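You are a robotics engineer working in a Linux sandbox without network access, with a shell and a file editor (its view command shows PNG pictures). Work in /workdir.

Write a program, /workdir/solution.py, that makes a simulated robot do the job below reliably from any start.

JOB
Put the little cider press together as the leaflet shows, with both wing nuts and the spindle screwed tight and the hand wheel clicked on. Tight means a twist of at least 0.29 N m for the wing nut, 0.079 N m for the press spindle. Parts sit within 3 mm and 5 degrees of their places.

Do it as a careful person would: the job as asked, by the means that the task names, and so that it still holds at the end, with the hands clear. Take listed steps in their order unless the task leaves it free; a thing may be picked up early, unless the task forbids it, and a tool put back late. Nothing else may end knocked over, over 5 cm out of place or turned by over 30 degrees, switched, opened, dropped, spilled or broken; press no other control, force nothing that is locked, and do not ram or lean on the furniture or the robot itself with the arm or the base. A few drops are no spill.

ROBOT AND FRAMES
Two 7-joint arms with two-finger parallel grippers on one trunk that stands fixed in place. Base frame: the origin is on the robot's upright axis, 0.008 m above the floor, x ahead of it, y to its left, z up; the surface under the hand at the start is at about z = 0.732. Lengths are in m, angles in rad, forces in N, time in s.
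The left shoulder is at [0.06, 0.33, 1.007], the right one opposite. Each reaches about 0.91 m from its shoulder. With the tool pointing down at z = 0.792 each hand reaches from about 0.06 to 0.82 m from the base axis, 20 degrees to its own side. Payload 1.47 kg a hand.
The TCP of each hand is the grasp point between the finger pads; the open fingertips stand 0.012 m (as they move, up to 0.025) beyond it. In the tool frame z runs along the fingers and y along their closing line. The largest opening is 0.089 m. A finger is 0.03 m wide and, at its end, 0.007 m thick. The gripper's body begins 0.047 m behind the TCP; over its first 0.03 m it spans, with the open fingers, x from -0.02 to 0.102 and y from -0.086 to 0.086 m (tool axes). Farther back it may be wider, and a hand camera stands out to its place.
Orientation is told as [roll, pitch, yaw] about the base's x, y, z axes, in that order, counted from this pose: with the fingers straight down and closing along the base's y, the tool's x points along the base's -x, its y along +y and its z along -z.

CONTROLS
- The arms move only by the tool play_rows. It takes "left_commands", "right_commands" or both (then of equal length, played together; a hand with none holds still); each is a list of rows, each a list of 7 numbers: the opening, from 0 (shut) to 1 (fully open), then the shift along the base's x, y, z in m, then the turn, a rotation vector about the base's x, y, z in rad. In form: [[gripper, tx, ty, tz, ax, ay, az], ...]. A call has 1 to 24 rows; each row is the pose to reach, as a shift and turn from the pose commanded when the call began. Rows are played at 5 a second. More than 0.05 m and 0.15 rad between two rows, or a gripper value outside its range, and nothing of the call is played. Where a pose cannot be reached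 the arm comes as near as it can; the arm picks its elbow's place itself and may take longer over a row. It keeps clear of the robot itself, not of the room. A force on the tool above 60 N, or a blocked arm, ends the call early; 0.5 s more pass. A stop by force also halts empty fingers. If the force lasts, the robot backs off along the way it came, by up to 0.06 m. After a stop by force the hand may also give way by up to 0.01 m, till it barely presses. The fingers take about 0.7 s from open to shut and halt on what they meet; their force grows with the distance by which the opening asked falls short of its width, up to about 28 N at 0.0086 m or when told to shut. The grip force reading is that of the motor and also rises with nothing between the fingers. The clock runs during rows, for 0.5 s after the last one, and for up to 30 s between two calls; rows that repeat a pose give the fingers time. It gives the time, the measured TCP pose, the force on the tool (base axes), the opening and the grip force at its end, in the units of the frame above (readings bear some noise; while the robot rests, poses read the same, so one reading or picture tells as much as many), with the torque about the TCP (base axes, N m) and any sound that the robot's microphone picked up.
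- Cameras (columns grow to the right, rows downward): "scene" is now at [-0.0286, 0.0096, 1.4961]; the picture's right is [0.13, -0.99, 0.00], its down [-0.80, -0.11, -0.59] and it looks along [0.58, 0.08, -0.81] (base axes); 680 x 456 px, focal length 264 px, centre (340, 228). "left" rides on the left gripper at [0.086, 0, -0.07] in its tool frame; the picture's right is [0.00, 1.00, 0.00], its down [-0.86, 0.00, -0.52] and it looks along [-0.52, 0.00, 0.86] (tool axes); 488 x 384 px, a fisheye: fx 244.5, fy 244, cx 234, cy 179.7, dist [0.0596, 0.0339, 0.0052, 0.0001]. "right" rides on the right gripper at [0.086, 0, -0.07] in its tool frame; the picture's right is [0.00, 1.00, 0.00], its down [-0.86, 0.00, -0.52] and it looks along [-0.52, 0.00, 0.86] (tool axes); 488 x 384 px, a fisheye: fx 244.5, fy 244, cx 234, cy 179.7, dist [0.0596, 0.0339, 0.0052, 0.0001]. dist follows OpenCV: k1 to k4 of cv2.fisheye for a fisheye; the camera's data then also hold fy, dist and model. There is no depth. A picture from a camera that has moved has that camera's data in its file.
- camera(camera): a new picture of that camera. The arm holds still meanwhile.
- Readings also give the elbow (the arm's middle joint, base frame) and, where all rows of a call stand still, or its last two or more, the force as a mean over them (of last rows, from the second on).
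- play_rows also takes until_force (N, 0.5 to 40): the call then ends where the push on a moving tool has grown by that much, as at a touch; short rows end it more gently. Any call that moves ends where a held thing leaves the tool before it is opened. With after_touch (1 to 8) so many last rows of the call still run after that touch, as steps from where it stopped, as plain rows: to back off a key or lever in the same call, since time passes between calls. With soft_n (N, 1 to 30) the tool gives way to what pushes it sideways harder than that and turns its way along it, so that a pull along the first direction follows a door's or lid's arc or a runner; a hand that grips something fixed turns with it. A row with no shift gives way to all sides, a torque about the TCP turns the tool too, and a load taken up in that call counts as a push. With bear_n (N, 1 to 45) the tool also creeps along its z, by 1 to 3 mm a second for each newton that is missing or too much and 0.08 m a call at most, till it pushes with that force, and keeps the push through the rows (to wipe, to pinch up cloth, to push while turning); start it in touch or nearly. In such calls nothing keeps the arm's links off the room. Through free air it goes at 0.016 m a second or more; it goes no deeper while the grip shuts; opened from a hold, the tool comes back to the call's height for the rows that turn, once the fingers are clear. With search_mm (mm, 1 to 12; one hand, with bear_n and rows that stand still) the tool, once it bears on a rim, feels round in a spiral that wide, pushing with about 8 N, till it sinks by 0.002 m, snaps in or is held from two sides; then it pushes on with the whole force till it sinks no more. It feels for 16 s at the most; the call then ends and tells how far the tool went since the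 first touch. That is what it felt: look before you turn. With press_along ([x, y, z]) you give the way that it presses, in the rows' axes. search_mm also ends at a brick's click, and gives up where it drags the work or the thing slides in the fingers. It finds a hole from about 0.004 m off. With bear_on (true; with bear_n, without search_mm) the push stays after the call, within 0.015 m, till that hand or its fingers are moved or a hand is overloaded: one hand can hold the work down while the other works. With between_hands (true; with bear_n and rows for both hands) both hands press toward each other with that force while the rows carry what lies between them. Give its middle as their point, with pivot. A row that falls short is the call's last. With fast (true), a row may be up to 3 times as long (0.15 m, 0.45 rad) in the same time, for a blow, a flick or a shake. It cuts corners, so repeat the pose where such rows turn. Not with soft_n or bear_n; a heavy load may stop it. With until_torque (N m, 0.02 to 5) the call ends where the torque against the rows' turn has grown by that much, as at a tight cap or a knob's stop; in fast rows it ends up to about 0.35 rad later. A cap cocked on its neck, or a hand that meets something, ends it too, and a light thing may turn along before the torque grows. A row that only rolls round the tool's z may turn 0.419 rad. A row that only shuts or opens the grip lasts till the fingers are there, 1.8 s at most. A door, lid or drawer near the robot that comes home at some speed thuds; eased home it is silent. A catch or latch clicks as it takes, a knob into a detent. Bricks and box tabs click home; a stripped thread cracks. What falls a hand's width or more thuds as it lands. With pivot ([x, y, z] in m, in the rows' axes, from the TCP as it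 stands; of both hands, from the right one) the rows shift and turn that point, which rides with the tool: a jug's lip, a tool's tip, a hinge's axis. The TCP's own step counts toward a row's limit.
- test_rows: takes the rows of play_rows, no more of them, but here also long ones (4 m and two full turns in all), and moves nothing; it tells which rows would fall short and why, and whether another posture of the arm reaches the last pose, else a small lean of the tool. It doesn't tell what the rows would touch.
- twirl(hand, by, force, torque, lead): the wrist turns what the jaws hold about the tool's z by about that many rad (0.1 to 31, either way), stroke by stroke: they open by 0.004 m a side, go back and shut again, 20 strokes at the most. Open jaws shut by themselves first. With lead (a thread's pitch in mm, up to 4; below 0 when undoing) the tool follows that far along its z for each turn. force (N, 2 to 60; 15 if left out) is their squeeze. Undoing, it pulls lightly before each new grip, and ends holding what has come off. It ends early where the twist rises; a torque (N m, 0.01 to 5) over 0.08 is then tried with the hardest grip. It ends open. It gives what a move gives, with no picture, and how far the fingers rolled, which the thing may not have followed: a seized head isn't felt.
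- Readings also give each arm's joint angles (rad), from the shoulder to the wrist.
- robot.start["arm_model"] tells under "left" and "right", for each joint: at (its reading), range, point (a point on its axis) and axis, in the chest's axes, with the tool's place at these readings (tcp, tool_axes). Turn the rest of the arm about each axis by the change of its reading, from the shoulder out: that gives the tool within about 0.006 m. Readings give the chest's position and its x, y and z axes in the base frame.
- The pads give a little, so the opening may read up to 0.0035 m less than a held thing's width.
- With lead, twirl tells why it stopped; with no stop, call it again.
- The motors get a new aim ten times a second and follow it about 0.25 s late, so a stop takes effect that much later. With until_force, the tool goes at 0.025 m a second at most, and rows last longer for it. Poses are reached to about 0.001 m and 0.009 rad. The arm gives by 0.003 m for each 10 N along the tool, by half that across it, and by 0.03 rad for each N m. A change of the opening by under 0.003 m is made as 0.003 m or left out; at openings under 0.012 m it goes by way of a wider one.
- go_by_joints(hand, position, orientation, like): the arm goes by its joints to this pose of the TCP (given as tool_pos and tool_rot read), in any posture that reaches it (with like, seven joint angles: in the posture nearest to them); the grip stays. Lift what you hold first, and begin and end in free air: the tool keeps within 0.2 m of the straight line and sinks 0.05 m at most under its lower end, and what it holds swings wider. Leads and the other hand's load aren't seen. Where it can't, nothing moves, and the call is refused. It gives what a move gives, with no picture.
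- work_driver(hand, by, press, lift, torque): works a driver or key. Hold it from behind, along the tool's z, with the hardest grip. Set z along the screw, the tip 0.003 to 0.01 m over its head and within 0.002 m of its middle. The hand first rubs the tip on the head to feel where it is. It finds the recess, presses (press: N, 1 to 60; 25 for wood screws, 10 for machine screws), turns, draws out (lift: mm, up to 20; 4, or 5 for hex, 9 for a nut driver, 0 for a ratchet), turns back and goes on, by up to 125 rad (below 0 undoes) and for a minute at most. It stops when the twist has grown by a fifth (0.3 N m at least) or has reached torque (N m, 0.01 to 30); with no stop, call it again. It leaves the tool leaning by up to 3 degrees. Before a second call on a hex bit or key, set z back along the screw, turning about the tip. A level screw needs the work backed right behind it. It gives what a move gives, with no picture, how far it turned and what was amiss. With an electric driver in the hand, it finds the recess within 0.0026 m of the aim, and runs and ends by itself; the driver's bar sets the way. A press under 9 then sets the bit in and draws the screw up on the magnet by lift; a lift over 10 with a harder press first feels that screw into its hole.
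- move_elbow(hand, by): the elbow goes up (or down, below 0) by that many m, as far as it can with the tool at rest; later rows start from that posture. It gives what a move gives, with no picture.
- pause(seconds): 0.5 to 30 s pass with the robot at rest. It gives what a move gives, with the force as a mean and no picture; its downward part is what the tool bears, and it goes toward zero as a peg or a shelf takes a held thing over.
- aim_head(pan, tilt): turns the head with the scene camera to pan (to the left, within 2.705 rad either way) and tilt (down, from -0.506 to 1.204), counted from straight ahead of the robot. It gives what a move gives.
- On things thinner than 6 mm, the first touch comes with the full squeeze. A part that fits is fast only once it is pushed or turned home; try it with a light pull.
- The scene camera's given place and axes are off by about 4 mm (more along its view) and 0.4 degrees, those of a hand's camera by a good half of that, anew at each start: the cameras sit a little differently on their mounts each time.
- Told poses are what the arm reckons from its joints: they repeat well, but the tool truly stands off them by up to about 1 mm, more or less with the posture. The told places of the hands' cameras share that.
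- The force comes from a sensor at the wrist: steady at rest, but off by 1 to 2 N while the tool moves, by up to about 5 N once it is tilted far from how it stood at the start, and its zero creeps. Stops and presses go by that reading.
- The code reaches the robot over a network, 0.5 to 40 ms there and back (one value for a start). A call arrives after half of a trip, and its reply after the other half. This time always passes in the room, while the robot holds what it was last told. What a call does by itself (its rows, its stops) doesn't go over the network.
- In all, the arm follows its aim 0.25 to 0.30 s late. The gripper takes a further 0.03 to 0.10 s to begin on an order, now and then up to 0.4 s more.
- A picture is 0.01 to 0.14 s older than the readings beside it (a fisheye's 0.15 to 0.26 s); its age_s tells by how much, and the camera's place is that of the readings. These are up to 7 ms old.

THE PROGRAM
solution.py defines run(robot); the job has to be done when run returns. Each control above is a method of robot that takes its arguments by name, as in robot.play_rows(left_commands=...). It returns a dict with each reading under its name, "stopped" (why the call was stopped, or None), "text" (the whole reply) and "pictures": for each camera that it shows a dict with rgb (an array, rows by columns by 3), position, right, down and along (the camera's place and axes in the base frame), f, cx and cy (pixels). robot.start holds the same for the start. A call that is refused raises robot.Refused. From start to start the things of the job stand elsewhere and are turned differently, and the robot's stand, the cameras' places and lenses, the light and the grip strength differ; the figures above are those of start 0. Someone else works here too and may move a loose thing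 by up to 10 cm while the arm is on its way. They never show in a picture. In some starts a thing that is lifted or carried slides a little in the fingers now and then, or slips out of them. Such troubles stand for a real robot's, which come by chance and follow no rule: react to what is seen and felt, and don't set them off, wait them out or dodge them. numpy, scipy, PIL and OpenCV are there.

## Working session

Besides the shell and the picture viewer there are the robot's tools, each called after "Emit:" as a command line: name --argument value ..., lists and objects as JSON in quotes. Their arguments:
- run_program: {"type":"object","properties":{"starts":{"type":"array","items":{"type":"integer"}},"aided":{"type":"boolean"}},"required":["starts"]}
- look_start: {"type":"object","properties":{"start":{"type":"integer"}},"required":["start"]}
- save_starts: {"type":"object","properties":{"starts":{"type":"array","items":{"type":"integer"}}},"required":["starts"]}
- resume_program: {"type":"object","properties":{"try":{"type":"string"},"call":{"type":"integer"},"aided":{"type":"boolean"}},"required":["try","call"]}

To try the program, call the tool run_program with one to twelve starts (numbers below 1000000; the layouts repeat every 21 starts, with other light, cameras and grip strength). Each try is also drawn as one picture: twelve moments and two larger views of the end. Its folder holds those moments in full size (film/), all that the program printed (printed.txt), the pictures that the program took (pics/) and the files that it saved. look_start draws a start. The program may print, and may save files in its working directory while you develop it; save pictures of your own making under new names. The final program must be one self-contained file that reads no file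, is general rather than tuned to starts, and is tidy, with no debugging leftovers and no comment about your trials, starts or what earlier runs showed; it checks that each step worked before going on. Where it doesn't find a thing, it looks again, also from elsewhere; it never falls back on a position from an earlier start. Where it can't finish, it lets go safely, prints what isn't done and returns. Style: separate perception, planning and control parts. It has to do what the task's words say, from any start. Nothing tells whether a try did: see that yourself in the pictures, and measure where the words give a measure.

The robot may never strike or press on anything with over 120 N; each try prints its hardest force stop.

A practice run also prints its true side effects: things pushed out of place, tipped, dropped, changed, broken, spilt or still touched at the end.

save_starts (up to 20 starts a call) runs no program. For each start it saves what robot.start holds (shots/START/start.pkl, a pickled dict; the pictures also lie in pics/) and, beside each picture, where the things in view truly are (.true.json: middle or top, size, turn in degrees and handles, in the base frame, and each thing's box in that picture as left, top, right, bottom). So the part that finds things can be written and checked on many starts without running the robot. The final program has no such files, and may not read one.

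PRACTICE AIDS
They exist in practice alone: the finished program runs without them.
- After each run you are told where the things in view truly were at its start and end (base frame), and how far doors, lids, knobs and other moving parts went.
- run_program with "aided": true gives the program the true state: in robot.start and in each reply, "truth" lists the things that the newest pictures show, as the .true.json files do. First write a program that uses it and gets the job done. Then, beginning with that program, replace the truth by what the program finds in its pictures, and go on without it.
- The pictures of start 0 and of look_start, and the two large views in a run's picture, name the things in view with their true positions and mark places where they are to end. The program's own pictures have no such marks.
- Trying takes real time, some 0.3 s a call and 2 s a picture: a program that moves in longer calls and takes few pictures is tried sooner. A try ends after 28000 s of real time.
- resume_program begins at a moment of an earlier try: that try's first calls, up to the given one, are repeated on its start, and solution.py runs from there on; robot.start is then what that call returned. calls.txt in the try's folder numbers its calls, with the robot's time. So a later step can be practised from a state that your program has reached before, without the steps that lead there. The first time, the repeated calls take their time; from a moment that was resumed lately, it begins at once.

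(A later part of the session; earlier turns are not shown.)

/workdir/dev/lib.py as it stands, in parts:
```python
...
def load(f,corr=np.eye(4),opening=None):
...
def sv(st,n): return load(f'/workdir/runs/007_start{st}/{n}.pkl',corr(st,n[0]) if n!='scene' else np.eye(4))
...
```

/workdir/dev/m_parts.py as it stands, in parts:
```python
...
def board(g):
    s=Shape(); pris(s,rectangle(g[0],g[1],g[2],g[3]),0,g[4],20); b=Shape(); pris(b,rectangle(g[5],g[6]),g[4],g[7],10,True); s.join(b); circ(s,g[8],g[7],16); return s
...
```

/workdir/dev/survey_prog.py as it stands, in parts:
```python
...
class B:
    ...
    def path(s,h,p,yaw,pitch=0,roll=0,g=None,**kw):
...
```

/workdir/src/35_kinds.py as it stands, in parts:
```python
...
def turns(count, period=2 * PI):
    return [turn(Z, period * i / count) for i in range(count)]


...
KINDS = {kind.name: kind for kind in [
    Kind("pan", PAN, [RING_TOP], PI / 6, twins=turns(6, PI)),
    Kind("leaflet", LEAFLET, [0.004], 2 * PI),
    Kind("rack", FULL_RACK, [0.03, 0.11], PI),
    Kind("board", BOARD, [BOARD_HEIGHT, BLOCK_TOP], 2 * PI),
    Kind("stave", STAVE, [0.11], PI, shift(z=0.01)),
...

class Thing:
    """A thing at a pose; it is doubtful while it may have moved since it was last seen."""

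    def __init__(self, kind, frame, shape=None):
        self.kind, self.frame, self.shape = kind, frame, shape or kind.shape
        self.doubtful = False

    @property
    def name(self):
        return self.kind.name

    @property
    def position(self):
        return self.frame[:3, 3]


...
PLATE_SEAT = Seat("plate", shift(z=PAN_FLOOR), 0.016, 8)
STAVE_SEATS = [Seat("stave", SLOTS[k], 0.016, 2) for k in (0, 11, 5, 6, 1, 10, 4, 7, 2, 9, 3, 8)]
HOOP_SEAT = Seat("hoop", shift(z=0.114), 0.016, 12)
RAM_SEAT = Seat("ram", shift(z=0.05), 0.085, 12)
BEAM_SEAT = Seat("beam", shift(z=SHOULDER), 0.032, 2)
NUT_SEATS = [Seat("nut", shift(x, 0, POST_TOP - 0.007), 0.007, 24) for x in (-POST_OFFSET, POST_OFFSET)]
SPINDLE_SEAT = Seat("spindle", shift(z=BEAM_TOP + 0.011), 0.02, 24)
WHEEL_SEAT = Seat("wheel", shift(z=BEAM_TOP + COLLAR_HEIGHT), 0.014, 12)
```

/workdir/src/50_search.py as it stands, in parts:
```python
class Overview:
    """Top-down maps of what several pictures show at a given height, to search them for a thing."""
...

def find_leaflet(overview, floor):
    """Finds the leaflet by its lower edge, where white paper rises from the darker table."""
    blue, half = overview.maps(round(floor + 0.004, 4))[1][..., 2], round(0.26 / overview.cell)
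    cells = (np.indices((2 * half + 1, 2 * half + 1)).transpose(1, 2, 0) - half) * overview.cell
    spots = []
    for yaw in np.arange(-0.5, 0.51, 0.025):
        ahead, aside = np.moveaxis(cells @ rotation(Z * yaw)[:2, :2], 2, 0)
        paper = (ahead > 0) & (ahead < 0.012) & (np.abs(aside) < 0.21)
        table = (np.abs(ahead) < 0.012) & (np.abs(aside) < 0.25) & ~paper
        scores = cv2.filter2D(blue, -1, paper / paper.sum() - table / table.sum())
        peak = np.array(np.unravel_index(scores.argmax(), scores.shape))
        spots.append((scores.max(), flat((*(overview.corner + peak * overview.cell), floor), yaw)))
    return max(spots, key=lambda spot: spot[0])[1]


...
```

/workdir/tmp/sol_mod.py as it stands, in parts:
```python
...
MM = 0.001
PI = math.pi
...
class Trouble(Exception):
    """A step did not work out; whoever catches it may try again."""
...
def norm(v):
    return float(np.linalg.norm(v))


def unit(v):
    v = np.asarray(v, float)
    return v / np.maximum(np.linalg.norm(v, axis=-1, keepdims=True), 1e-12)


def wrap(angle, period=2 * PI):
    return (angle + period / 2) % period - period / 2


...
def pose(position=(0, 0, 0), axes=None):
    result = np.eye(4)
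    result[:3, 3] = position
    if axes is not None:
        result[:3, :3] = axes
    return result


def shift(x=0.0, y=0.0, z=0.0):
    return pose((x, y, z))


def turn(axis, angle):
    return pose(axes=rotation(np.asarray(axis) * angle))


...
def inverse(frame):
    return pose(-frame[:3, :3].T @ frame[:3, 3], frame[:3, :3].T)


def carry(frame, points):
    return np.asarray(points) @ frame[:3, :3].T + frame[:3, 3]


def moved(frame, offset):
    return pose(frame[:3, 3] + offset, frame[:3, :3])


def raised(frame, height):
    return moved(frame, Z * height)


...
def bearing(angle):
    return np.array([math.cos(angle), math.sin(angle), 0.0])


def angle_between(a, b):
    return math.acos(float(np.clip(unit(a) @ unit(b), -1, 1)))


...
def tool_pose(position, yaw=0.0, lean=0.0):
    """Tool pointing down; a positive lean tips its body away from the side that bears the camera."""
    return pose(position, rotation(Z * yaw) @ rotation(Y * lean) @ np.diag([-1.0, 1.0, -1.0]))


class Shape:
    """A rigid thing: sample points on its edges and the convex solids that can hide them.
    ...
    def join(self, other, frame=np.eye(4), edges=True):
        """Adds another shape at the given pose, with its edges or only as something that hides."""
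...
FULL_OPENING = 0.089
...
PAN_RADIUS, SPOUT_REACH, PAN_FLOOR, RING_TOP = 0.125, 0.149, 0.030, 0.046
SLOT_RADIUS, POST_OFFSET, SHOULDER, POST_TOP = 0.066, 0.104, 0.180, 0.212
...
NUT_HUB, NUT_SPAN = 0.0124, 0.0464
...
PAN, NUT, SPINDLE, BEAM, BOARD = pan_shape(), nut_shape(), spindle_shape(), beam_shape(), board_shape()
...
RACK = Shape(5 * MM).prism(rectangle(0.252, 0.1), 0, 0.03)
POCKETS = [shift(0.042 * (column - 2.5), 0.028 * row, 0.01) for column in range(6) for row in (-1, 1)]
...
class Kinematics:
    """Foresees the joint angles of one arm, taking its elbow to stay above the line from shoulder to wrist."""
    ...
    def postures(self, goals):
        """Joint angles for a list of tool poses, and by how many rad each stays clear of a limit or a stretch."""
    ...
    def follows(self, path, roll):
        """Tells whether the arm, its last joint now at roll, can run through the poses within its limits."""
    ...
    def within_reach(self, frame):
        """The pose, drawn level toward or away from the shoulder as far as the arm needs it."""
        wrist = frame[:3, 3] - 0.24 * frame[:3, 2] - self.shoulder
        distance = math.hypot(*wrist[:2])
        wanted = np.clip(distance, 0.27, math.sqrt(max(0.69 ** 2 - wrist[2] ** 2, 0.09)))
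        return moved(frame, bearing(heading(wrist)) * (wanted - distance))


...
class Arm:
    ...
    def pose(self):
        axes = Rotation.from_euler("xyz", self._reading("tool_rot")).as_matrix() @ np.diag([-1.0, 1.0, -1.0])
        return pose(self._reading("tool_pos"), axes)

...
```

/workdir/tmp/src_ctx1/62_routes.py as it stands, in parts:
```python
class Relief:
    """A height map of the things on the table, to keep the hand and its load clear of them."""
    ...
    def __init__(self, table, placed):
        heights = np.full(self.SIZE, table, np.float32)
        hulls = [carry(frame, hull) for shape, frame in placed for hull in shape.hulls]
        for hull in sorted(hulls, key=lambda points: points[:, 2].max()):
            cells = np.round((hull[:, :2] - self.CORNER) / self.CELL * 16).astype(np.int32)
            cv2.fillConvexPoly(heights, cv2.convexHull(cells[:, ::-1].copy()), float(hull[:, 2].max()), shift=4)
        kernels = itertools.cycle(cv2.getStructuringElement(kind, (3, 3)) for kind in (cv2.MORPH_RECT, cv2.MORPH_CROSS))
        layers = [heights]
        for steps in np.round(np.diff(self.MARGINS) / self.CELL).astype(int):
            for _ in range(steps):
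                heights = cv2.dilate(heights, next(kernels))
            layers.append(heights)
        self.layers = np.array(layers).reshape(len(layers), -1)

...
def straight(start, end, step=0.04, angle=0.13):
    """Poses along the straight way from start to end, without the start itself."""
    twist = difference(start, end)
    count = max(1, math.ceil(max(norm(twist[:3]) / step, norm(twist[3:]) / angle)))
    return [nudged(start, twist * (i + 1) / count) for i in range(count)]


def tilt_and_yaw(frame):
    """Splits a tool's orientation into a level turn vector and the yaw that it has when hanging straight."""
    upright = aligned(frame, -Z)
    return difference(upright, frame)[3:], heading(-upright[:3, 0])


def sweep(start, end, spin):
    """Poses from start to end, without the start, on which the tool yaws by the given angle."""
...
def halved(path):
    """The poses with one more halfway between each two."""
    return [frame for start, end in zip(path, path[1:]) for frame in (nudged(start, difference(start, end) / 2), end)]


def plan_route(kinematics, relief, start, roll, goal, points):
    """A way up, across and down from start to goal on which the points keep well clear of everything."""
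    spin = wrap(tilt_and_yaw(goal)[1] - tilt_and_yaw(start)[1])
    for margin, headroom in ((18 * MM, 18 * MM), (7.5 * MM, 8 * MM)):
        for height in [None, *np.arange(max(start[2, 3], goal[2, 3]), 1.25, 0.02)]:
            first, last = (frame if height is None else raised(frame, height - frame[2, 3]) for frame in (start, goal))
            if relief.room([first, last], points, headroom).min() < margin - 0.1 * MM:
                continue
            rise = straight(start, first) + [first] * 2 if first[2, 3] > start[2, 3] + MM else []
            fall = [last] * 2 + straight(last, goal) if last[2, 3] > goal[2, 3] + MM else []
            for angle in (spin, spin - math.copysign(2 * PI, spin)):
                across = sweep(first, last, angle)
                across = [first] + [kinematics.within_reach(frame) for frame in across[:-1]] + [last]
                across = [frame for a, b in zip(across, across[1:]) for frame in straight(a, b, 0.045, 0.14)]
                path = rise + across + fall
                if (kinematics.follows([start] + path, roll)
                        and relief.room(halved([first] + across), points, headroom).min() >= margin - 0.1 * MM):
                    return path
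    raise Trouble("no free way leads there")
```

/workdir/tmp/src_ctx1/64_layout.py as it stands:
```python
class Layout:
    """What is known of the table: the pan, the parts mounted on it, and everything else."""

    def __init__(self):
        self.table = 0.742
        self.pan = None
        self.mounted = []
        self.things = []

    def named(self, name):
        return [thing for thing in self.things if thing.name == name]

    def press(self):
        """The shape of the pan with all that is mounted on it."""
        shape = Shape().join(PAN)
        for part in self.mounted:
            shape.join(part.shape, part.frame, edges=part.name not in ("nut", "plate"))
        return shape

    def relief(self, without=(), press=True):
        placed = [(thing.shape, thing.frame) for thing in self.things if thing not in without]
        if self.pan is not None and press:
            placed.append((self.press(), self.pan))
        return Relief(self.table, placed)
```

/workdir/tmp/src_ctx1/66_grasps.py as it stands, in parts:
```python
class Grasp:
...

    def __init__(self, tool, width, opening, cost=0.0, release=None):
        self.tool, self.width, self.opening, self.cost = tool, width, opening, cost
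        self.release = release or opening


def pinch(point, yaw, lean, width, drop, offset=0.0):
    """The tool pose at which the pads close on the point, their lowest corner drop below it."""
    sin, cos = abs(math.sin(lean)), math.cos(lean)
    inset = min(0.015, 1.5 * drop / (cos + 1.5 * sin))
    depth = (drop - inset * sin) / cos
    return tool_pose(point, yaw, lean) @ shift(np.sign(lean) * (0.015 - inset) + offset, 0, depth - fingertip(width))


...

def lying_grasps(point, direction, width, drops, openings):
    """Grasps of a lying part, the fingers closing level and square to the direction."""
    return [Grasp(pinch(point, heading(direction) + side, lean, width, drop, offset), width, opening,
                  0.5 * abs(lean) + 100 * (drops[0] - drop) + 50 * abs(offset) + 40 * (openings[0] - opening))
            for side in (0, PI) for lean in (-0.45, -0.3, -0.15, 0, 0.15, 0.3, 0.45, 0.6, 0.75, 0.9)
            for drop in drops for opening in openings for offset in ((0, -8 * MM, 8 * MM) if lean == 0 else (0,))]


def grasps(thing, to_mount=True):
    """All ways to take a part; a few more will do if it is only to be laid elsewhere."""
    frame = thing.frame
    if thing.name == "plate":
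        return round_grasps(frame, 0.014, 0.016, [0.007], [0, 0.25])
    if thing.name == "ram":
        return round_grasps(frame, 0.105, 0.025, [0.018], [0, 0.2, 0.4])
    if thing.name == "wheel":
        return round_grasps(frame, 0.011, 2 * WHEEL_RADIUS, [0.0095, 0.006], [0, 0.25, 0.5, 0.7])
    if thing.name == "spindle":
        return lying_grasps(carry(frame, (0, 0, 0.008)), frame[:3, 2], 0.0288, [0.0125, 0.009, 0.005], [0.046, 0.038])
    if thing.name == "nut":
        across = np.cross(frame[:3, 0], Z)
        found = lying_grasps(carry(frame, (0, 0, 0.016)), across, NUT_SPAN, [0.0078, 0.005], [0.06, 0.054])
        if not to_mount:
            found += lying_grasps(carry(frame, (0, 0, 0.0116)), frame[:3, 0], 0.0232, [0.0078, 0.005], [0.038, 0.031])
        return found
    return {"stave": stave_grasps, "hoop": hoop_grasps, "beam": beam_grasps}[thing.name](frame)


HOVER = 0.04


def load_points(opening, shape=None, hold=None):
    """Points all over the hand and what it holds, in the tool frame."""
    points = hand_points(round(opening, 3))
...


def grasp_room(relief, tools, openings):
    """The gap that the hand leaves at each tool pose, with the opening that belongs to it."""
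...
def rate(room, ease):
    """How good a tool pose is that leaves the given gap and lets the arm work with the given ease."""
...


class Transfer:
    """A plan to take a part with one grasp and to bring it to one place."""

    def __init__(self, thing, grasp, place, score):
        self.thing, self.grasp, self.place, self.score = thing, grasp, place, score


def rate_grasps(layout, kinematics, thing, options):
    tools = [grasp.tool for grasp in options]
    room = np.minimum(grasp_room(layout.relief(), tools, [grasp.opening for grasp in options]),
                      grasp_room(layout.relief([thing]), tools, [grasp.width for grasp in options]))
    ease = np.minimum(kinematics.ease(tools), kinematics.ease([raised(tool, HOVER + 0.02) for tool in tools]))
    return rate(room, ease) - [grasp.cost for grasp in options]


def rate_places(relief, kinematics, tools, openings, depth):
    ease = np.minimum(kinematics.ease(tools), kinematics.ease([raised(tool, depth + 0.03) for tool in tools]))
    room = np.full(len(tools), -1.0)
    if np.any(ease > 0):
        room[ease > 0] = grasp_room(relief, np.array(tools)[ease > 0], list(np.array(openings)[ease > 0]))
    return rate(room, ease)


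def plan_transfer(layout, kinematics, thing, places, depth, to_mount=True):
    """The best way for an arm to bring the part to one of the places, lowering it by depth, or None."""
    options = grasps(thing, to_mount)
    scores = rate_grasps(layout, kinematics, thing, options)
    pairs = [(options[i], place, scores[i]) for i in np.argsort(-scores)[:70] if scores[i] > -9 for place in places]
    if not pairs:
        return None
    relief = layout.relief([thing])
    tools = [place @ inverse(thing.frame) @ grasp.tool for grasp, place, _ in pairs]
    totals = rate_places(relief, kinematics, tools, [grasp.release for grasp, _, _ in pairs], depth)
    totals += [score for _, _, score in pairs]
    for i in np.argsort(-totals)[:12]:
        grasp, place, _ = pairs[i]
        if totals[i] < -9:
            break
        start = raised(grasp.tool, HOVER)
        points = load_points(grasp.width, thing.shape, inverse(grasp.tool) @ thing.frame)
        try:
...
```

```bash
cd /workdir && python3 - <<'E'
def sub(f,a,b):
    s=open(f).read(); assert s.count(a)==1,(f,a,s.count(a)); open(f,'w').write(s.replace(a,b))
sub('src/50_search.py','''def find_leaflet(overview, floor):
    """Finds the leaflet by its lower edge, where white paper rises from the darker table."""
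''','''def find_leaflet(overview, pan):
    """Finds the leaflet behind the pan by its lower edge, where white paper rises from the darker table."""
    floor, near = pan[2, 3], round((pan[0, 3] - overview.corner[0]) / overview.cell)
''')
sub('src/50_search.py','''        peak = np.array(np.unravel_index(scores.argmax(), scores.shape))
''','''        scores[:near] = 0
        peak = np.array(np.unravel_index(scores.argmax(), scores.shape))
''')
s=open('src/62_routes.py').read()
s=s[:s.index('def plan_route')]+'''def lowest(frame, points):
    return float((points @ frame[2, :3]).min() + frame[2, 3])


CRUISE = 0.13


def plan_route(kinematics, relief, start, roll, goal, points):
    """A way up and across from start to right above the goal, on which the points keep clear of everything.

    Where the arm can, it stays higher than any loose thing stands.
    """
    spin = wrap(tilt_and_yaw(goal)[1] - tilt_and_yaw(start)[1])
    level = max(start[2, 3], goal[2, 3])
    cruise = relief.table + CRUISE + max(frame[2, 3] - lowest(frame, points) for frame in (start, goal))
    heights = [None, *np.arange(level, 1.25, 0.02)]
    lofty = heights if cruise < level else np.arange(cruise, 1.25, 0.02)
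    for margin, headroom, choice in ((18 * MM, 18 * MM, lofty), (18 * MM, 18 * MM, heights), (7.5 * MM, 8 * MM, heights)):
        for height in choice:
            first, last = (frame if height is None else raised(frame, height - frame[2, 3]) for frame in (start, goal))
            if relief.room([first, last], points, headroom).min() < margin - 0.1 * MM:
                continue
            rise = straight(start, first) + [first] if first[2, 3] > start[2, 3] + MM else []
            for angle in (spin, spin - math.copysign(2 * PI, spin)):
                across = [first] + [kinematics.within_reach(frame) for frame in sweep(first, last, angle)[:-1]] + [last]
                across = [frame for a, b in zip(across, across[1:]) for frame in straight(a, b, 0.045, 0.14)]
                if (kinematics.follows([start] + rise + across + straight(last, goal), roll)
                        and relief.room(halved([first] + across), points, headroom).min() >= margin - 0.1 * MM):
                    return rise + across
    raise Trouble("no free way leads there")


'''
s=s.replace('''        heights = np.full(self.SIZE, table, np.float32)
''','''        self.table = table
        heights = np.full(self.SIZE, table, np.float32)
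''')
open('src/62_routes.py','w').write(s)
open('src/64_layout.py','w').write('''class Layout:
    """What is known of the table: the pan, the parts mounted on it, and everything else."""

    def __init__(self):
        self.table = 0.742
        self.pan = None
        self.mounted = []
        self.things = []

    def named(self, name):
        return [thing for thing in self.things if thing.name == name]

    def press(self):
        """The shape of the pan with all that is mounted on it."""
        shape = Shape().join(PAN)
        for part in self.mounted:
            shape.join(part.shape, part.frame, edges=part.name not in ("nut", "plate"))
        return shape

    def placed(self, without=(), press=True):
        placed = [(thing.shape, thing.frame) for thing in self.things if thing not in without]
        if press and self.pan is not None:
            placed.append((self.press(), self.pan))
        return placed

    def relief(self, without=(), press=True):
        """The height map; while the pan is not found, anything as high as its posts may stand anywhere."""
        return Relief(self.table + (POST_TOP if self.pan is None else 0), self.placed(without, press))

    def amid(self, thing):
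        """The thing's shape together with its neighbours, which may hide a part of it."""
        shape = Shape().join(thing.shape)
        for other, frame in self.placed([thing]):
            if norm(frame[:2, 3] - thing.position[:2]) < 0.2:
                shape.join(other, inverse(thing.frame) @ frame, edges=False)
        return shape

    def vacancy(self, without=(), press=True):
        """A test whether a point is clear of all that is known and higher than the board."""
        relief = self.relief(without, press)
        return lambda point: relief.room([shift(*point[:2], self.table + 0.012)], np.zeros((1, 3)))[0] >= 0


''')
s=open('src/66_grasps.py').read()
s=s[:s.index('class Transfer')]+'''class Transfer:
    """A plan to take a part with one of its grasps, given by number, and to bring it to a place."""

    def __init__(self, thing, number, place, score):
        self.thing, self.number, self.place, self.score = thing, number, place, score


def rate_grasps(layout, kinematics, thing, options):
    tools = [grasp.tool for grasp in options]
    room = np.minimum(grasp_room(layout.relief(), tools, [grasp.opening for grasp in options]),
                      grasp_room(layout.relief([thing]), tools, [grasp.width for grasp in options]))
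    ease = np.minimum(kinematics.ease(tools), kinematics.ease([raised(tool, HOVER + 0.02) for tool in tools]))
    return rate(room, ease) - [grasp.cost for grasp in options]


def rate_places(relief, kinematics, tools, openings, depth):
    """Rates tool poses at which a part is let go; the camera should look down on the work."""
    tools, openings = np.array(tools), np.array(openings)
    ease, room = kinematics.ease(tools), np.full(len(tools), -1.0)
    ease[ease > 0] = np.minimum(ease[ease > 0], kinematics.ease([raised(tool, depth + 0.03) for tool in tools[ease > 0]]))
    room[ease > 0] = grasp_room(relief, tools[ease > 0], list(openings[ease > 0]))
    return rate(room, ease) + 1.5 * np.minimum(tools[:, 2, 0] - tools[:, 2, 2], 1.0)


def plan_transfer(layout, kinematics, thing, places, depth, to_mount=True):
    """The best way for an arm to bring the part to one of the places, lowering it by depth, or None."""
    options = grasps(thing)
    scores = rate_grasps(layout, kinematics, thing, options)
    numbers = [i for i in np.argsort(-scores) if scores[i] > -9 and (options[i].mounts or not to_mount)]
    pairs = list(itertools.product(numbers[:70], places))
    if not pairs:
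        return None
    relief, to_part = layout.relief([thing]), inverse(thing.frame)
    tools = [place @ to_part @ options[i].tool for i, place in pairs]
    totals = rate_places(relief, kinematics, tools, [options[i].release for i, _ in pairs], depth)
    totals += [scores[i] for i, _ in pairs]
    for best in np.argsort(-totals)[:12]:
        number, place = pairs[best]
        if totals[best] < -9:
            break
        start, goal = raised(options[number].tool, HOVER), raised(tools[best], depth + APPROACH)
        points = load_points(options[number].width, thing.shape, inverse(options[number].tool) @ thing.frame)
        try:
            plan_route(kinematics, relief, start, kinematics.postures([start])[0][0, 6], goal, points)
        except Trouble:
            continue
        return Transfer(thing, number, place, totals[best])
    return None


def footprint(shape, frame):
    """The convex outline of a shape from above."""
    return cv2.convexHull(carry(frame, np.vstack(shape.hulls))[:, :2].astype(np.float32))


def gap(outline, other):
    """The distance between two convex outlines; zero if they overlap."""
    if cv2.intersectConvexConvex(outline, other)[0] > 0:
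        return 0.0
    return min(abs(cv2.pointPolygonTest(a, tuple(map(float, corner)), True))
               for a, b in ((outline, other), (other, outline)) for corner in b[:, 0])


def spare_places(layout, thing, side, keep_clear=()):
    """Free places near an arm where the part can lie, clear of the given outlines as well."""
    sign = 1 if side == "left" else -1
    outlines = [footprint(*item) for item in layout.placed([thing])] + list(keep_clear)
    spots = [shift(x, sign * y, layout.table) for x in np.arange(0.33, 0.7, 0.03) for y in np.arange(0.12, 0.56, 0.03)]
    spots.sort(key=lambda spot: norm(spot[:2, 3] - (0.47, sign * 0.33)))
    places = []
    for border in (0.05, 0.03, 0.012):
        for spot, around in itertools.product(spots, turns(8)):
            place = spot @ around @ thing.kind.rest
            outline = footprint(thing.shape, place)
            (near, right), (_, left) = outline[:, 0].min(0), outline[:, 0].max(0)
            if near > 0.28 and right > -0.48 and left < 0.64 and all(gap(outline, other) > border for other in outlines):
                places.append(place)
            if len(places) >= 24:
                return places
    return places


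def viewpoints(layout, kinematics, now, target, distance, count, variety=0.5):
    """Tool poses from which the hand's camera sees the target well, each from another side."""
    sight = carry(turn(Y, -0.42), Z * distance) + (0.086, 0, -0.07)
    options = np.array([tool_pose(target, yaw, lean) @ pose(-sight - Z * extra)
                        for yaw in AROUND for lean in (0.0, 0.2, 0.4, 0.6, 0.8) for extra in (0, 0.04, 0.08, 0.14)])
    eyes = options[:, :3, :3] @ (0.086, 0, -0.07) + options[:, :3, 3] - target
    room = layout.relief().room(options, load_points(FULL_OPENING), 0.025)
    scores = rate(room - 0.015, kinematics.ease(options)) + 2 * unit(eyes)[:, 2]
    scores += 0.3 * options[:, :3, 1] @ now[:3, 1] - 3 * np.linalg.norm(eyes, axis=1) / distance
    chosen = []
    while len(chosen) < count and scores.max() > -50:
        best = int(np.argmax(scores))
        chosen.append(options[best])
        scores -= 1.5 * np.exp(-np.sum((unit(eyes) - unit(eyes[best])) ** 2, 1) / 0.45 ** 2)
        scores -= variety * np.exp(-np.sum((options[:, :3, 1] - options[best, :3, 1]) ** 2, 1))
    return chosen


def plan_pan_place(layout, shoulders):
    """Where to draw the pan so that both arms reach all of it; also its track and the parts that lie in it."""
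    now, shape = layout.pan, layout.press()
    outlines = [(thing, footprint(thing.shape, thing.frame)) for thing in layout.things]
    here, best = footprint(shape, now), None
    spots = [now[:2, 3], *itertools.product(np.arange(0.44, 0.6, 0.015), np.arange(-0.075, 0.1, 0.015))]
    for spot in spots:
        place = pose((*spot, now[2, 3]), now[:3, :3])
        way = norm(place[:3, 3] - now[:3, 3])
        track = cv2.convexHull(np.vstack([here, footprint(shape, place)]))
        leaving = cv2.convexHull(np.vstack([footprint(shape, moved(now, (place - now)[:3, 3] * 0.2)), footprint(shape, place)]))
        posts = carry(place, [(-POST_OFFSET, 0, 0), (POST_OFFSET, 0, 0)])[:, :2]
        blockers = [thing for thing, outline in outlines
                    if way > 0 and gap(leaving, outline) < min(0.012, gap(here, outline) + MM)
                    or thing.name in PARTS and np.linalg.norm(posts - thing.position[:2], axis=1).min() < 0.1]
        stretch = max(norm(place[:2, 3] - shoulder[:2]) for shoulder in shoulders)
        cost = (12 * max(0.0, stretch - 0.56) + way + 0.25 * (way > 0)
                + sum(0.6 if thing.name in PARTS else 20 for thing in blockers))
        if best is None or cost < best[0]:
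            best = cost, place, track, blockers
    return best[1:]


def plan_drag(layout, kinematics, place):
    """The first and last tool pose for drawing the pan by its ring with shut fingers, and a score."""
    start, end = layout.pan[:3, 3], place[:3, 3]
    ahead = unit(end - start)
    angles = list(itertools.product(AROUND, (0.0, 0.2)))
    firsts = [pinch(start + 0.02 * ahead + Z * RING_TOP, yaw, lean, 0, 0.011) for yaw, lean in angles]
    lasts = [moved(first, end - start + 0.022 * ahead) for first in firsts]
    room = np.minimum(layout.relief().room(firsts, load_points(0)), layout.relief(press=False).room(lasts, load_points(0)))
    ease = np.min([kinematics.ease(tools) for tools in (firsts, lasts, [raised(tool, 0.12) for tool in firsts])], axis=0)
    scores = rate(room, ease) + [abs(bearing(yaw) @ ahead) - 2 * lean for yaw, lean in angles]
    for best in np.argsort(-scores)[:12]:
        if scores[best] > -9 and kinematics.follows(straight(firsts[best], lasts[best]), kinematics.postures([firsts[best]])[0][0, 6]):
            return scores[best], firsts[best], lasts[best]
    return -99, None, None


'''
s=s.replace('''    def __init__(self, tool, width, opening, cost=0.0, release=None):
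        self.tool, self.width, self.opening, self.cost = tool, width, opening, cost
        self.release = release or opening
''','''    def __init__(self, tool, width, opening, cost=0.0, release=None, mounts=True):
        self.tool, self.width, self.opening, self.cost = tool, width, opening, cost
        self.release, self.mounts = release or opening, mounts
''')
s=s.replace('''def lying_grasps(point, direction, width, drops, openings):''','''def lying_grasps(point, direction, width, drops, openings, mounts=True):''')
s=s.replace('''40 * (openings[0] - opening))''','''40 * (openings[0] - opening),
                  mounts=mounts)''')
s=s.replace('''def grasps(thing, to_mount=True):
    """All ways to take a part; a few more will do if it is only to be laid elsewhere."""''','''def grasps(thing):
    """All ways to take a part; some only serve to lay it elsewhere."""''')
s=s.replace('''        found = lying_grasps(carry(frame, (0, 0, 0.016)), across, NUT_SPAN, [0.0078, 0.005], [0.06, 0.054])
        if not to_mount:
            found += lying_grasps(carry(frame, (0, 0, 0.0116)), frame[:3, 0], 0.0232, [0.0078, 0.005], [0.038, 0.031])
        return found
''','''        return (lying_grasps(carry(frame, (0, 0, 0.016)), across, NUT_SPAN, [0.0078, 0.005], [0.06, 0.054])
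                + lying_grasps(carry(frame, (0, 0, 0.0116)), frame[:3, 0], 0.0232, [0.0078, 0.005], [0.038, 0.031], False))
''')
s=s.replace("HOVER = 0.04\n","HOVER, APPROACH = 0.04, 0.012\n")
open('src/66_grasps.py','w').write(s)
sub('src/35_kinds.py','''class Thing:''','''PARTS = ("plate", "hoop", "ram", "beam", "nut", "spindle", "wheel")


class Thing:''')
E
cat > tmp/t4.py <<'E'
import sys; sys.path.insert(0,'/workdir/dev')
from lib import *
from multiprocessing import Pool
F=pickle.load(open('tmp/found.pkl','rb'))
def layout_of(st):
    r=F[st]; L=Layout(); L.pan=r['pan'][0]; L.table=L.pan[2,3]
    vs=[sv(st,n) for n in ('r2','l1')]; r['leaflet']=[find_leaflet(Overview(vs,(.4,-.5),(1.0,.6),.002),L.pan)]
    for k,v in r.items():
        for f in v:
            if k=='rack': L.things+=[Thing(KINDS[k],f,RACK)]+[Thing(KINDS['stave'],f@p) for p in POCKETS]
            elif k!='pan': L.things.append(Thing(KINDS[k],f))
    return L
def one(st):
    cv2.setNumThreads(1); L=layout_of(st); s=pickle.load(open(f'shots/{st}/start.pkl','rb')); K={h:Kinematics(s,h) for h in ('left','right')}
    t=time.time(); place,track,bl=plan_pan_place(L,[k.shoulder for k in K.values()]); out='%d pan %s->%s %s t%.1f'%(st,(L.pan[:2,3]*1000).round(),(place[:2,3]*1000).round(),[b.name for b in bl],time.time()-t)
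    for b in bl:
        side='left' if b.position[1]>L.pan[1,3] else 'right'; t=time.time()
        p=plan_transfer(L,K[side],b,spare_places(L,b,side,[track]),0,False); out+=' restage %s t%.1f'%(None if p is None else (p.place[:2,3]*1000).round(),time.time()-t)
        if p: b.frame=p.place
    if norm(place-L.pan)>0: out+=' drag %s'%[round(plan_drag(L,k,place)[0],1) for k in K.values()]
    L.pan=place; out+='\n   '; T=time.time()
    for seat in [PLATE_SEAT,*STAVE_SEATS,HOOP_SEAT,RAM_SEAT,BEAM_SEAT,*NUT_SEATS,SPINDLE_SEAT,WHEEL_SEAT]:
        p=None
        for th in sorted(L.named(seat.name),key=lambda th:min(norm(th.position-k.shoulder) for k in K.values())):
            side='left' if th.position[1]>L.pan[1,3] else 'right'
            p=plan_transfer(L,K[side],th,[L.pan@f for f in seat.frames],seat.depth)
            if p: break
            out+='x'
        if p is None:
            out+=' %s NONE'%seat.name
            q=plan_transfer(L,K[side],th,spare_places(L,th,side),0,False); out+='(restage %s)'%(q and round(q.score,1))
        else:
            g=grasps(th)[p.number]; tool=p.place@inverse(th.frame)@g.tool
            out+=' %s %.1f'%(seat.name[:2],p.score)+('[%d %d]'%(np.degrees(angle_between(g.tool[:3,2],-Z)),np.degrees(angle_between(tool[:3,2],-Z))) if seat.name!='stave' else '')
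        L.things.remove(th); L.mounted.append(Thing(th.kind,seat.frame))
    return out+' t%.1f'%(time.time()-T)
if __name__=='__main__':
  with Pool(2) as p:
    for r in p.imap(one,range(12)): print(r)
E
python3 tmp/t4.py
```

```text
0 pan [582. 101.]->[515.  60.] [] t0.3 drag [np.float64(3.4), np.float64(3.4)]
    pl 6.0[14 14] st 5.6 st 5.5 st 5.6 st 5.6 st 5.7 st 5.7 st 5.1 st 5.7 st 5.7 st 5.8 st 5.1 st 5.1 ho 4.6[0 0] ra 6.3[0 0] be 5.4[8 8]x nu 5.7[8 98]x nut NONE(restage 5.4) sp 4.8[0 94] wh 5.9[3 0] t5.5
1 pan [618.   8.]->[500.  15.] [] t0.3 drag [np.float64(3.4), np.float64(3.4)]
    pl 6.0[14 14] st 5.7 st 5.5 st 5.7 st 5.6 st 5.7 st 5.7 st 5.2 st 5.7 st 5.6 st 5.8 st 5.1 st 5.1 ho 5.1[0 0] ra 6.3[0 0] be 5.5[0 0]x nu 3.3[34 121]x nut NONE(restage 5.8) sp 5.8[0 86] wh 6.3[1 0] t24.2
2 pan [639.  10.]->[500.  15.] [] t0.3 drag [np.float64(3.4), np.float64(3.4)]
    pl 6.0[14 14] st 5.8 st 5.5 st 5.8 st 5.6 st 5.7 st 5.7 st 5.2 st 5.6 st 5.8 st 5.7 st 5.1 st 5.1 ho 5.4[0 0] ra 6.3[0 0] be 5.7[0 0]xx nut NONE(restage 5.7)x nut NONE(restage 5.6) sp 2.4[17 73]x wheel NONE(restage 3.3) t11.0
3 pan [642. -20.]->[500. -15.] [] t0.3 drag [np.float64(3.4), np.float64(3.4)]
    pl 6.1[0 0] st 5.8 st 5.5 st 5.8 st 5.6 st 5.6 st 5.7 st 5.3 st 5.7 st 5.7 st 5.8 st 5.1 st 5.0 ho 5.1[0 0]x ram NONE(restage 6.2) be 5.8[0 0] nu 5.9[0 89]x nut NONE(restage 3.5) sp 4.8[0 92] wh 4.7[42 40] t12.8
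4 pan [650.  69.]->[470.  45.] [] t0.3 drag [np.float64(3.3), np.float64(2.8)]
    pl 6.0[14 14] st 5.7 st 5.5 st 5.7 st 5.6 st 5.7 st 5.7 st 5.1 st 5.7 st 5.6 st 5.7 st 5.1 st 5.1 ho 5.0[0 0] ra 6.3[0 0] be 5.6[0 0]xx nut NONE(restage 5.7)x nut NONE(restage 5.6) sp 5.8[17 75] wh 5.5[30 28] t14.3
5 pan [664.  21.]->[545.  45.] [] t0.3 drag [np.float64(3.4), np.float64(3.2)]
    pl 5.7[14 14] st 5.7 st 5.4 st 5.8 st 5.6 st 5.7 st 5.7 st 5.2 st 5.7 st 5.8 st 5.8 st 4.9 st 4.2 ho 5.0[0 0]x ram NONE(restage 6.1) be 5.6[0 0] nu 5.1[8 101] nu 2.9[0 92] sp 5.5[17 78] wh 4.5[42 40] t15.5
6 pan [588.  91.]->[485.  30.] [] t0.3 drag [np.float64(3.4), np.float64(3.4)]
    pl 6.3[0 0] st 5.7 st 5.1 st 5.7 st 5.6 st 5.6 st 5.6 st 5.1 st 5.6 st 5.6 st 5.6 st 4.0 st 4.2 ho 5.0[0 0] ra 6.3[0 0] be 5.5[0 0] nu 2.9[0 87]x nut NONE(restage 4.2) sp 2.8[17 77] wh 6.3[1 0] t10.9
7 pan [612. 141.]->[440.  75.] [] t0.3 drag [np.float64(3.2), np.float64(2.7)]
    pl 6.2[0 0] st 5.6 st 5.5 st 5.7 st 5.6 st 5.6 st 5.7 st 5.1 st 5.7 st 5.8 st 5.8 st 5.1 st 5.0 ho 5.1[0 0] ra 6.3[0 0] be 5.5[0 0]xx nut NONE(restage 5.8)x nut NONE(restage 5.6) sp 6.0[0 79] wh 5.8[1 0] t15.7
8 pan [497. -36.]->[497. -36.] [] t0.3
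    pl 5.9[14 14] st 5.8 st 5.4 st 5.8 st 5.6 st 5.6 st 5.7 st 5.3 st 5.6 st 5.6 st 5.6 st 4.0 st 5.0 ho 5.4[0 0] ra 6.3[0 0] be 5.6[0 0] nu 5.6[8 95]x nut NONE(restage 5.6)x spindle NONE(restage None) wh 5.9[16 14] t14.2
9 pan [618.  49.]->[500.  15.] [] t0.3 drag [np.float64(3.4), np.float64(3.4)]
    pl 5.9[14 14] st 5.7 st 5.5 st 5.7 st 5.6 st 5.7 st 5.7 st 5.0 st 5.7 st 5.8 st 5.7 st 4.6 st 5.1 ho 4.9[0 0] ra 6.3[0 0] be 5.6[0 0] nu 5.7[25 66]x nut NONE(restage 5.6) sp 5.8[17 74] wh 6.0[1 0] t7.6
10 pan [596.  88.]->[500.  15.] ['spindle'] t0.3 restage [ 450. -330.] t0.4 drag [np.float64(3.4), np.float64(3.4)]
    pl 6.2[0 0] st 5.7 st 5.5 st 5.7 st 5.6 st 5.7 st 5.7 st 5.2 st 5.7 st 5.6 st 5.8 st 4.7 st 5.1 ho 5.1[0 0] ra 6.1[0 0] be 6.0[0 0] nu 5.4[8 80] nu 5.7[8 95] sp 5.3[0 90] wh 6.1[1 0] t18.3
11 pan [683.  51.]->[455.  45.] [] t0.3 drag [np.float64(3.3), np.float64(2.8)]
    pl 6.1[0 0] st 5.8 st 5.5 st 5.7 st 5.6 st 5.7 st 5.7 st 5.0 st 5.7 st 5.6 st 5.8 st 5.2 st 5.1 ho 5.1[0 0] ra 6.3[0 0] be 6.3[0 0] nu 2.3[0 89] nu 6.0[0 89] sp 5.4[17 76]x wheel NONE(restage 5.6) t14.4
```

```bash
cd /workdir && cat > tmp/t5.py <<'E'
import sys; sys.path.insert(0,'/workdir/dev'); sys.path.insert(0,'/workdir/tmp')
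from t4 import *
def setup(st,upto):
    L=layout_of(st); s=pickle.load(open(f'shots/{st}/start.pkl','rb')); K={h:Kinematics(s,h) for h in ('left','right')}
    L.pan=plan_pan_place(L,[k.shoulder for k in K.values()])[0]
    for seat in [PLATE_SEAT,*STAVE_SEATS,HOOP_SEAT,RAM_SEAT,BEAM_SEAT,*NUT_SEATS,SPINDLE_SEAT,WHEEL_SEAT]:
        if seat is upto: break
        th=L.named(seat.name)[0]; L.things.remove(th); L.mounted.append(Thing(th.kind,seat.frame))
    return L,K
def why(L,k,th,seat):
    options=grasps(th); sc=rate_grasps(L,k,th,options); nums=[i for i in np.argsort(-sc) if sc[i]>-9 and options[i].mounts]
    places=[L.pan@f for f in seat.frames]; pairs=list(itertools.product(nums[:70],places)); print(th.name,(th.position*1000).round(),'stud',(places[0][:3,3]*1000).round(),'grasps',len(nums),end=' ')
    if not pairs: print(); return
    tools=np.array([p@inverse(th.frame)@options[i].tool for i,p in pairs]); a,e=k.postures(tools); e2=k.ease([raised(t,seat.depth+.03) for t in tools]); rel=L.relief([th]); room=grasp_room(rel,tools,[options[i].release for i,_ in pairs])
    print('ease',(e>0).sum(),((e>0)&(e2>0)).sum(),'room',(room>=0).sum(),'both',((e>0)&(e2>0)&(room>=0)).sum())
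    tot=rate_places(rel,k,tools,[options[i].release for i,_ in pairs],seat.depth)+[sc[i] for i,_ in pairs]
    for b in np.argsort(-tot)[:3]:
        if tot[b]<-9: break
        i=pairs[b][0]; start,goal=raised(options[i].tool,HOVER),raised(tools[b],seat.depth+APPROACH); pts=load_points(options[i].width,th.shape,inverse(options[i].tool)@th.frame); a0=k.postures([start])[0][0]
        try: plan_route(k,rel,start,a0[6],goal,pts); r='ok'
        except Trouble: r='no'
        print('   ',round(tot[b],1),a0,a[b],room[b],r, 'z',tools[b][:3,2],'x',tools[b][:3,0])
if __name__=='__main__':
  for st in (2,4,7):
    L,K=setup(st,NUT_SEATS[0])
    for seat in NUT_SEATS: why(L,K['right'],L.named('nut')[1],seat)
  for st in (3,5):
    L,K=setup(st,RAM_SEAT); why(L,K['right'],L.named('ram')[0],RAM_SEAT)
  for st in (2,11):
    L,K=setup(st,WHEEL_SEAT); why(L,K['right'],L.named('wheel')[0],WHEEL_SEAT)
  print(K['right'].limits)
E
python3 tmp/t5.py
```

```text
nut [ 694. -333.  759.] stud [512. -88. 947.] grasps 0 
nut [ 694. -333.  759.] stud [488. 118. 947.] grasps 0 
nut [ 810. -174.  752.] stud [470. -59. 947.] grasps 0 
nut [ 810. -174.  752.] stud [470. 149. 947.] grasps 0 
nut [774. -84. 751.] stud [446. -29. 946.] grasps 28 ease 450 434 room 558 both 370
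    5.6 [ 0.46  1.06  0.    0.95 -0.49  0.99 -1.75] [ 1.08  0.67  0.    1.38 -0.8   1.95  2.38] 0.018000000000000002 no z [ 0.29 -0.87 -0.4 ] x [ 0.13 -0.38  0.91]
    5.6 [ 0.46  1.06  0.    0.95 -0.49  0.99 -1.75] [ 1.14  0.12  0.    2.22 -1.24  1.31  2.31] 0.018000000000000002 no z [ 0.82 -0.41 -0.4 ] x [ 0.36 -0.18  0.91]
    5.6 [ 0.46  1.06  0.    0.95 -0.49  0.99 -1.75] [ 1.15  0.3   0.    1.98 -1.06  1.52  2.33] 0.018000000000000002 no z [ 0.68 -0.61 -0.4 ] x [ 0.3  -0.27  0.91]
nut [774. -84. 751.] stud [434. 179. 946.] grasps 28 ease 292 288 room 559 both 219
    5.6 [ 0.46  1.06  0.    0.95 -0.49  0.99 -1.75] [ 1.32  0.72  0.    1.35 -1.1   1.55  2.11] 0.018000000000000002 no z [ 0.82 -0.41 -0.4 ] x [ 0.36 -0.18  0.91]
    5.6 [ 0.46  1.06  0.    0.95 -0.49  0.99 -1.75] [ 1.3   0.51  0.    1.69 -1.26  1.28  2.14] 0.018000000000000002 no z [ 0.9  -0.18 -0.4 ] x [ 0.4  -0.08  0.91]
    5.6 [ 0.46  1.06  0.    0.95 -0.49  0.99 -1.75] [ 0.56  0.56  0.    1.6   1.21  1.36 -2.13] 0.018000000000000002 no z [-0.5   0.76 -0.4 ] x [-0.22  0.34  0.91]
ram [ 728. -227.  745.] stud [500. -15. 795.] grasps 52 ease 576 576 room 624 both 576
    6.2 [ 0.15  0.82  0.    1.05 -0.    1.27 -1.94] [ 0.62  0.29  0.    1.85 -0.    1.   -2.08] 0.018000000000000002 no z [ 0.  0. -1.] x [-0.9   0.43  0.  ]
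    6.2 [ 0.15  0.82  0.    1.05 -0.    1.27 -1.94] [ 0.62  0.29  0.    1.85 -0.    1.    1.59] 0.018000000000000002 no z [ 0.  0. -1.] x [ 0.57 -0.82  0.  ]
    6.2 [ 0.15  0.82  0.    1.05 -0.    1.27 -1.94] [ 0.62  0.29  0.    1.85 -0.    1.    1.07] 0.018000000000000002 no z [ 0.  0. -1.] x [ 0.9  -0.43  0.  ]
ram [ 716. -176.  734.] stud [545.  45. 783.] grasps 53 ease 573 552 room 636 both 552
    6.3 [0.23 0.81 0.   1.09 0.   1.24 2.33] [0.66 0.55 0.   1.5  0.   1.09 1.04] 0.018000000000000002 no z [ 0.  0. -1.] x [ 0.93 -0.37  0.  ]
    6.3 [0.23 0.81 0.   1.09 0.   1.24 2.33] [0.66 0.55 0.   1.5  0.   1.09 0.52] 0.018000000000000002 no z [ 0.  0. -1.] x [0.99 0.14 0.  ]
    6.3 [0.23 0.81 0.   1.09 0.   1.24 2.33] [ 0.66  0.55  0.    1.5   0.    1.09 -0.01] 0.018000000000000002 no z [ 0.  0. -1.] x [0.79 0.62 0.  ]
wheel [ 873. -246.  741.] stud [500.  15. 955.] grasps 1 ease 8 8 room 12 both 8
    3.4 [ 0.02  1.16  0.    0.89  0.81  0.67 -1.32] [ 0.4   0.55  0.    1.33  0.6   1.64 -2.15] 0.018000000000000002 no z [-0.51  0.4  -0.76] x [-0.6   0.47  0.64]
    3.4 [ 0.02  1.16  0.    0.89  0.81  0.67 -1.32] [ 0.83  0.05  0.    2.1  -0.88  0.77  1.56] 0.018000000000000002 no z [ 0.64 -0.09 -0.76] x [ 0.76 -0.11  0.64]
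    3.4 [ 0.02  1.16  0.    0.89  0.81  0.67 -1.32] [ 0.93  0.28  0.    1.76 -0.75  1.24  1.9 ] 0.018000000000000002 no z [ 0.51 -0.4  -0.76] x [ 0.6  -0.47  0.64]
wheel [ 782. -124.  749.] stud [455.  45. 963.] grasps 24 ease 250 237 room 288 both 237
    5.7 [ 0.29  1.    0.    1.04 -0.07  0.84  0.33] [ 0.67  0.2   0.    1.74  0.27  1.17 -1.51] 0.018000000000000002 no z [-0.12  0.22 -0.97] x [-0.47  0.85  0.25]
    5.7 [ 0.29  1.    0.    1.04 -0.07  0.84  0.33] [ 0.85  0.3   0.    1.59 -0.24  1.35  1.98] 0.018000000000000002 no z [ 0.12 -0.22 -0.97] x [ 0.47 -0.85  0.25]
    5.7 [ 0.29  1.    0.    1.04 -0.07  0.84  0.33] [ 0.85  0.2   0.    1.75 -0.27  1.16  1.49] 0.018000000000000002 no z [ 0.21 -0.13 -0.97] x [ 0.83 -0.5   0.25]
[[-3.05  3.05]
 [-2.02  2.06]
 [-3.05  3.05]
 [-0.05  3.16]
 [-3.05  3.05]
 [-1.66  3.11]
 [-3.05  3.05]]
```

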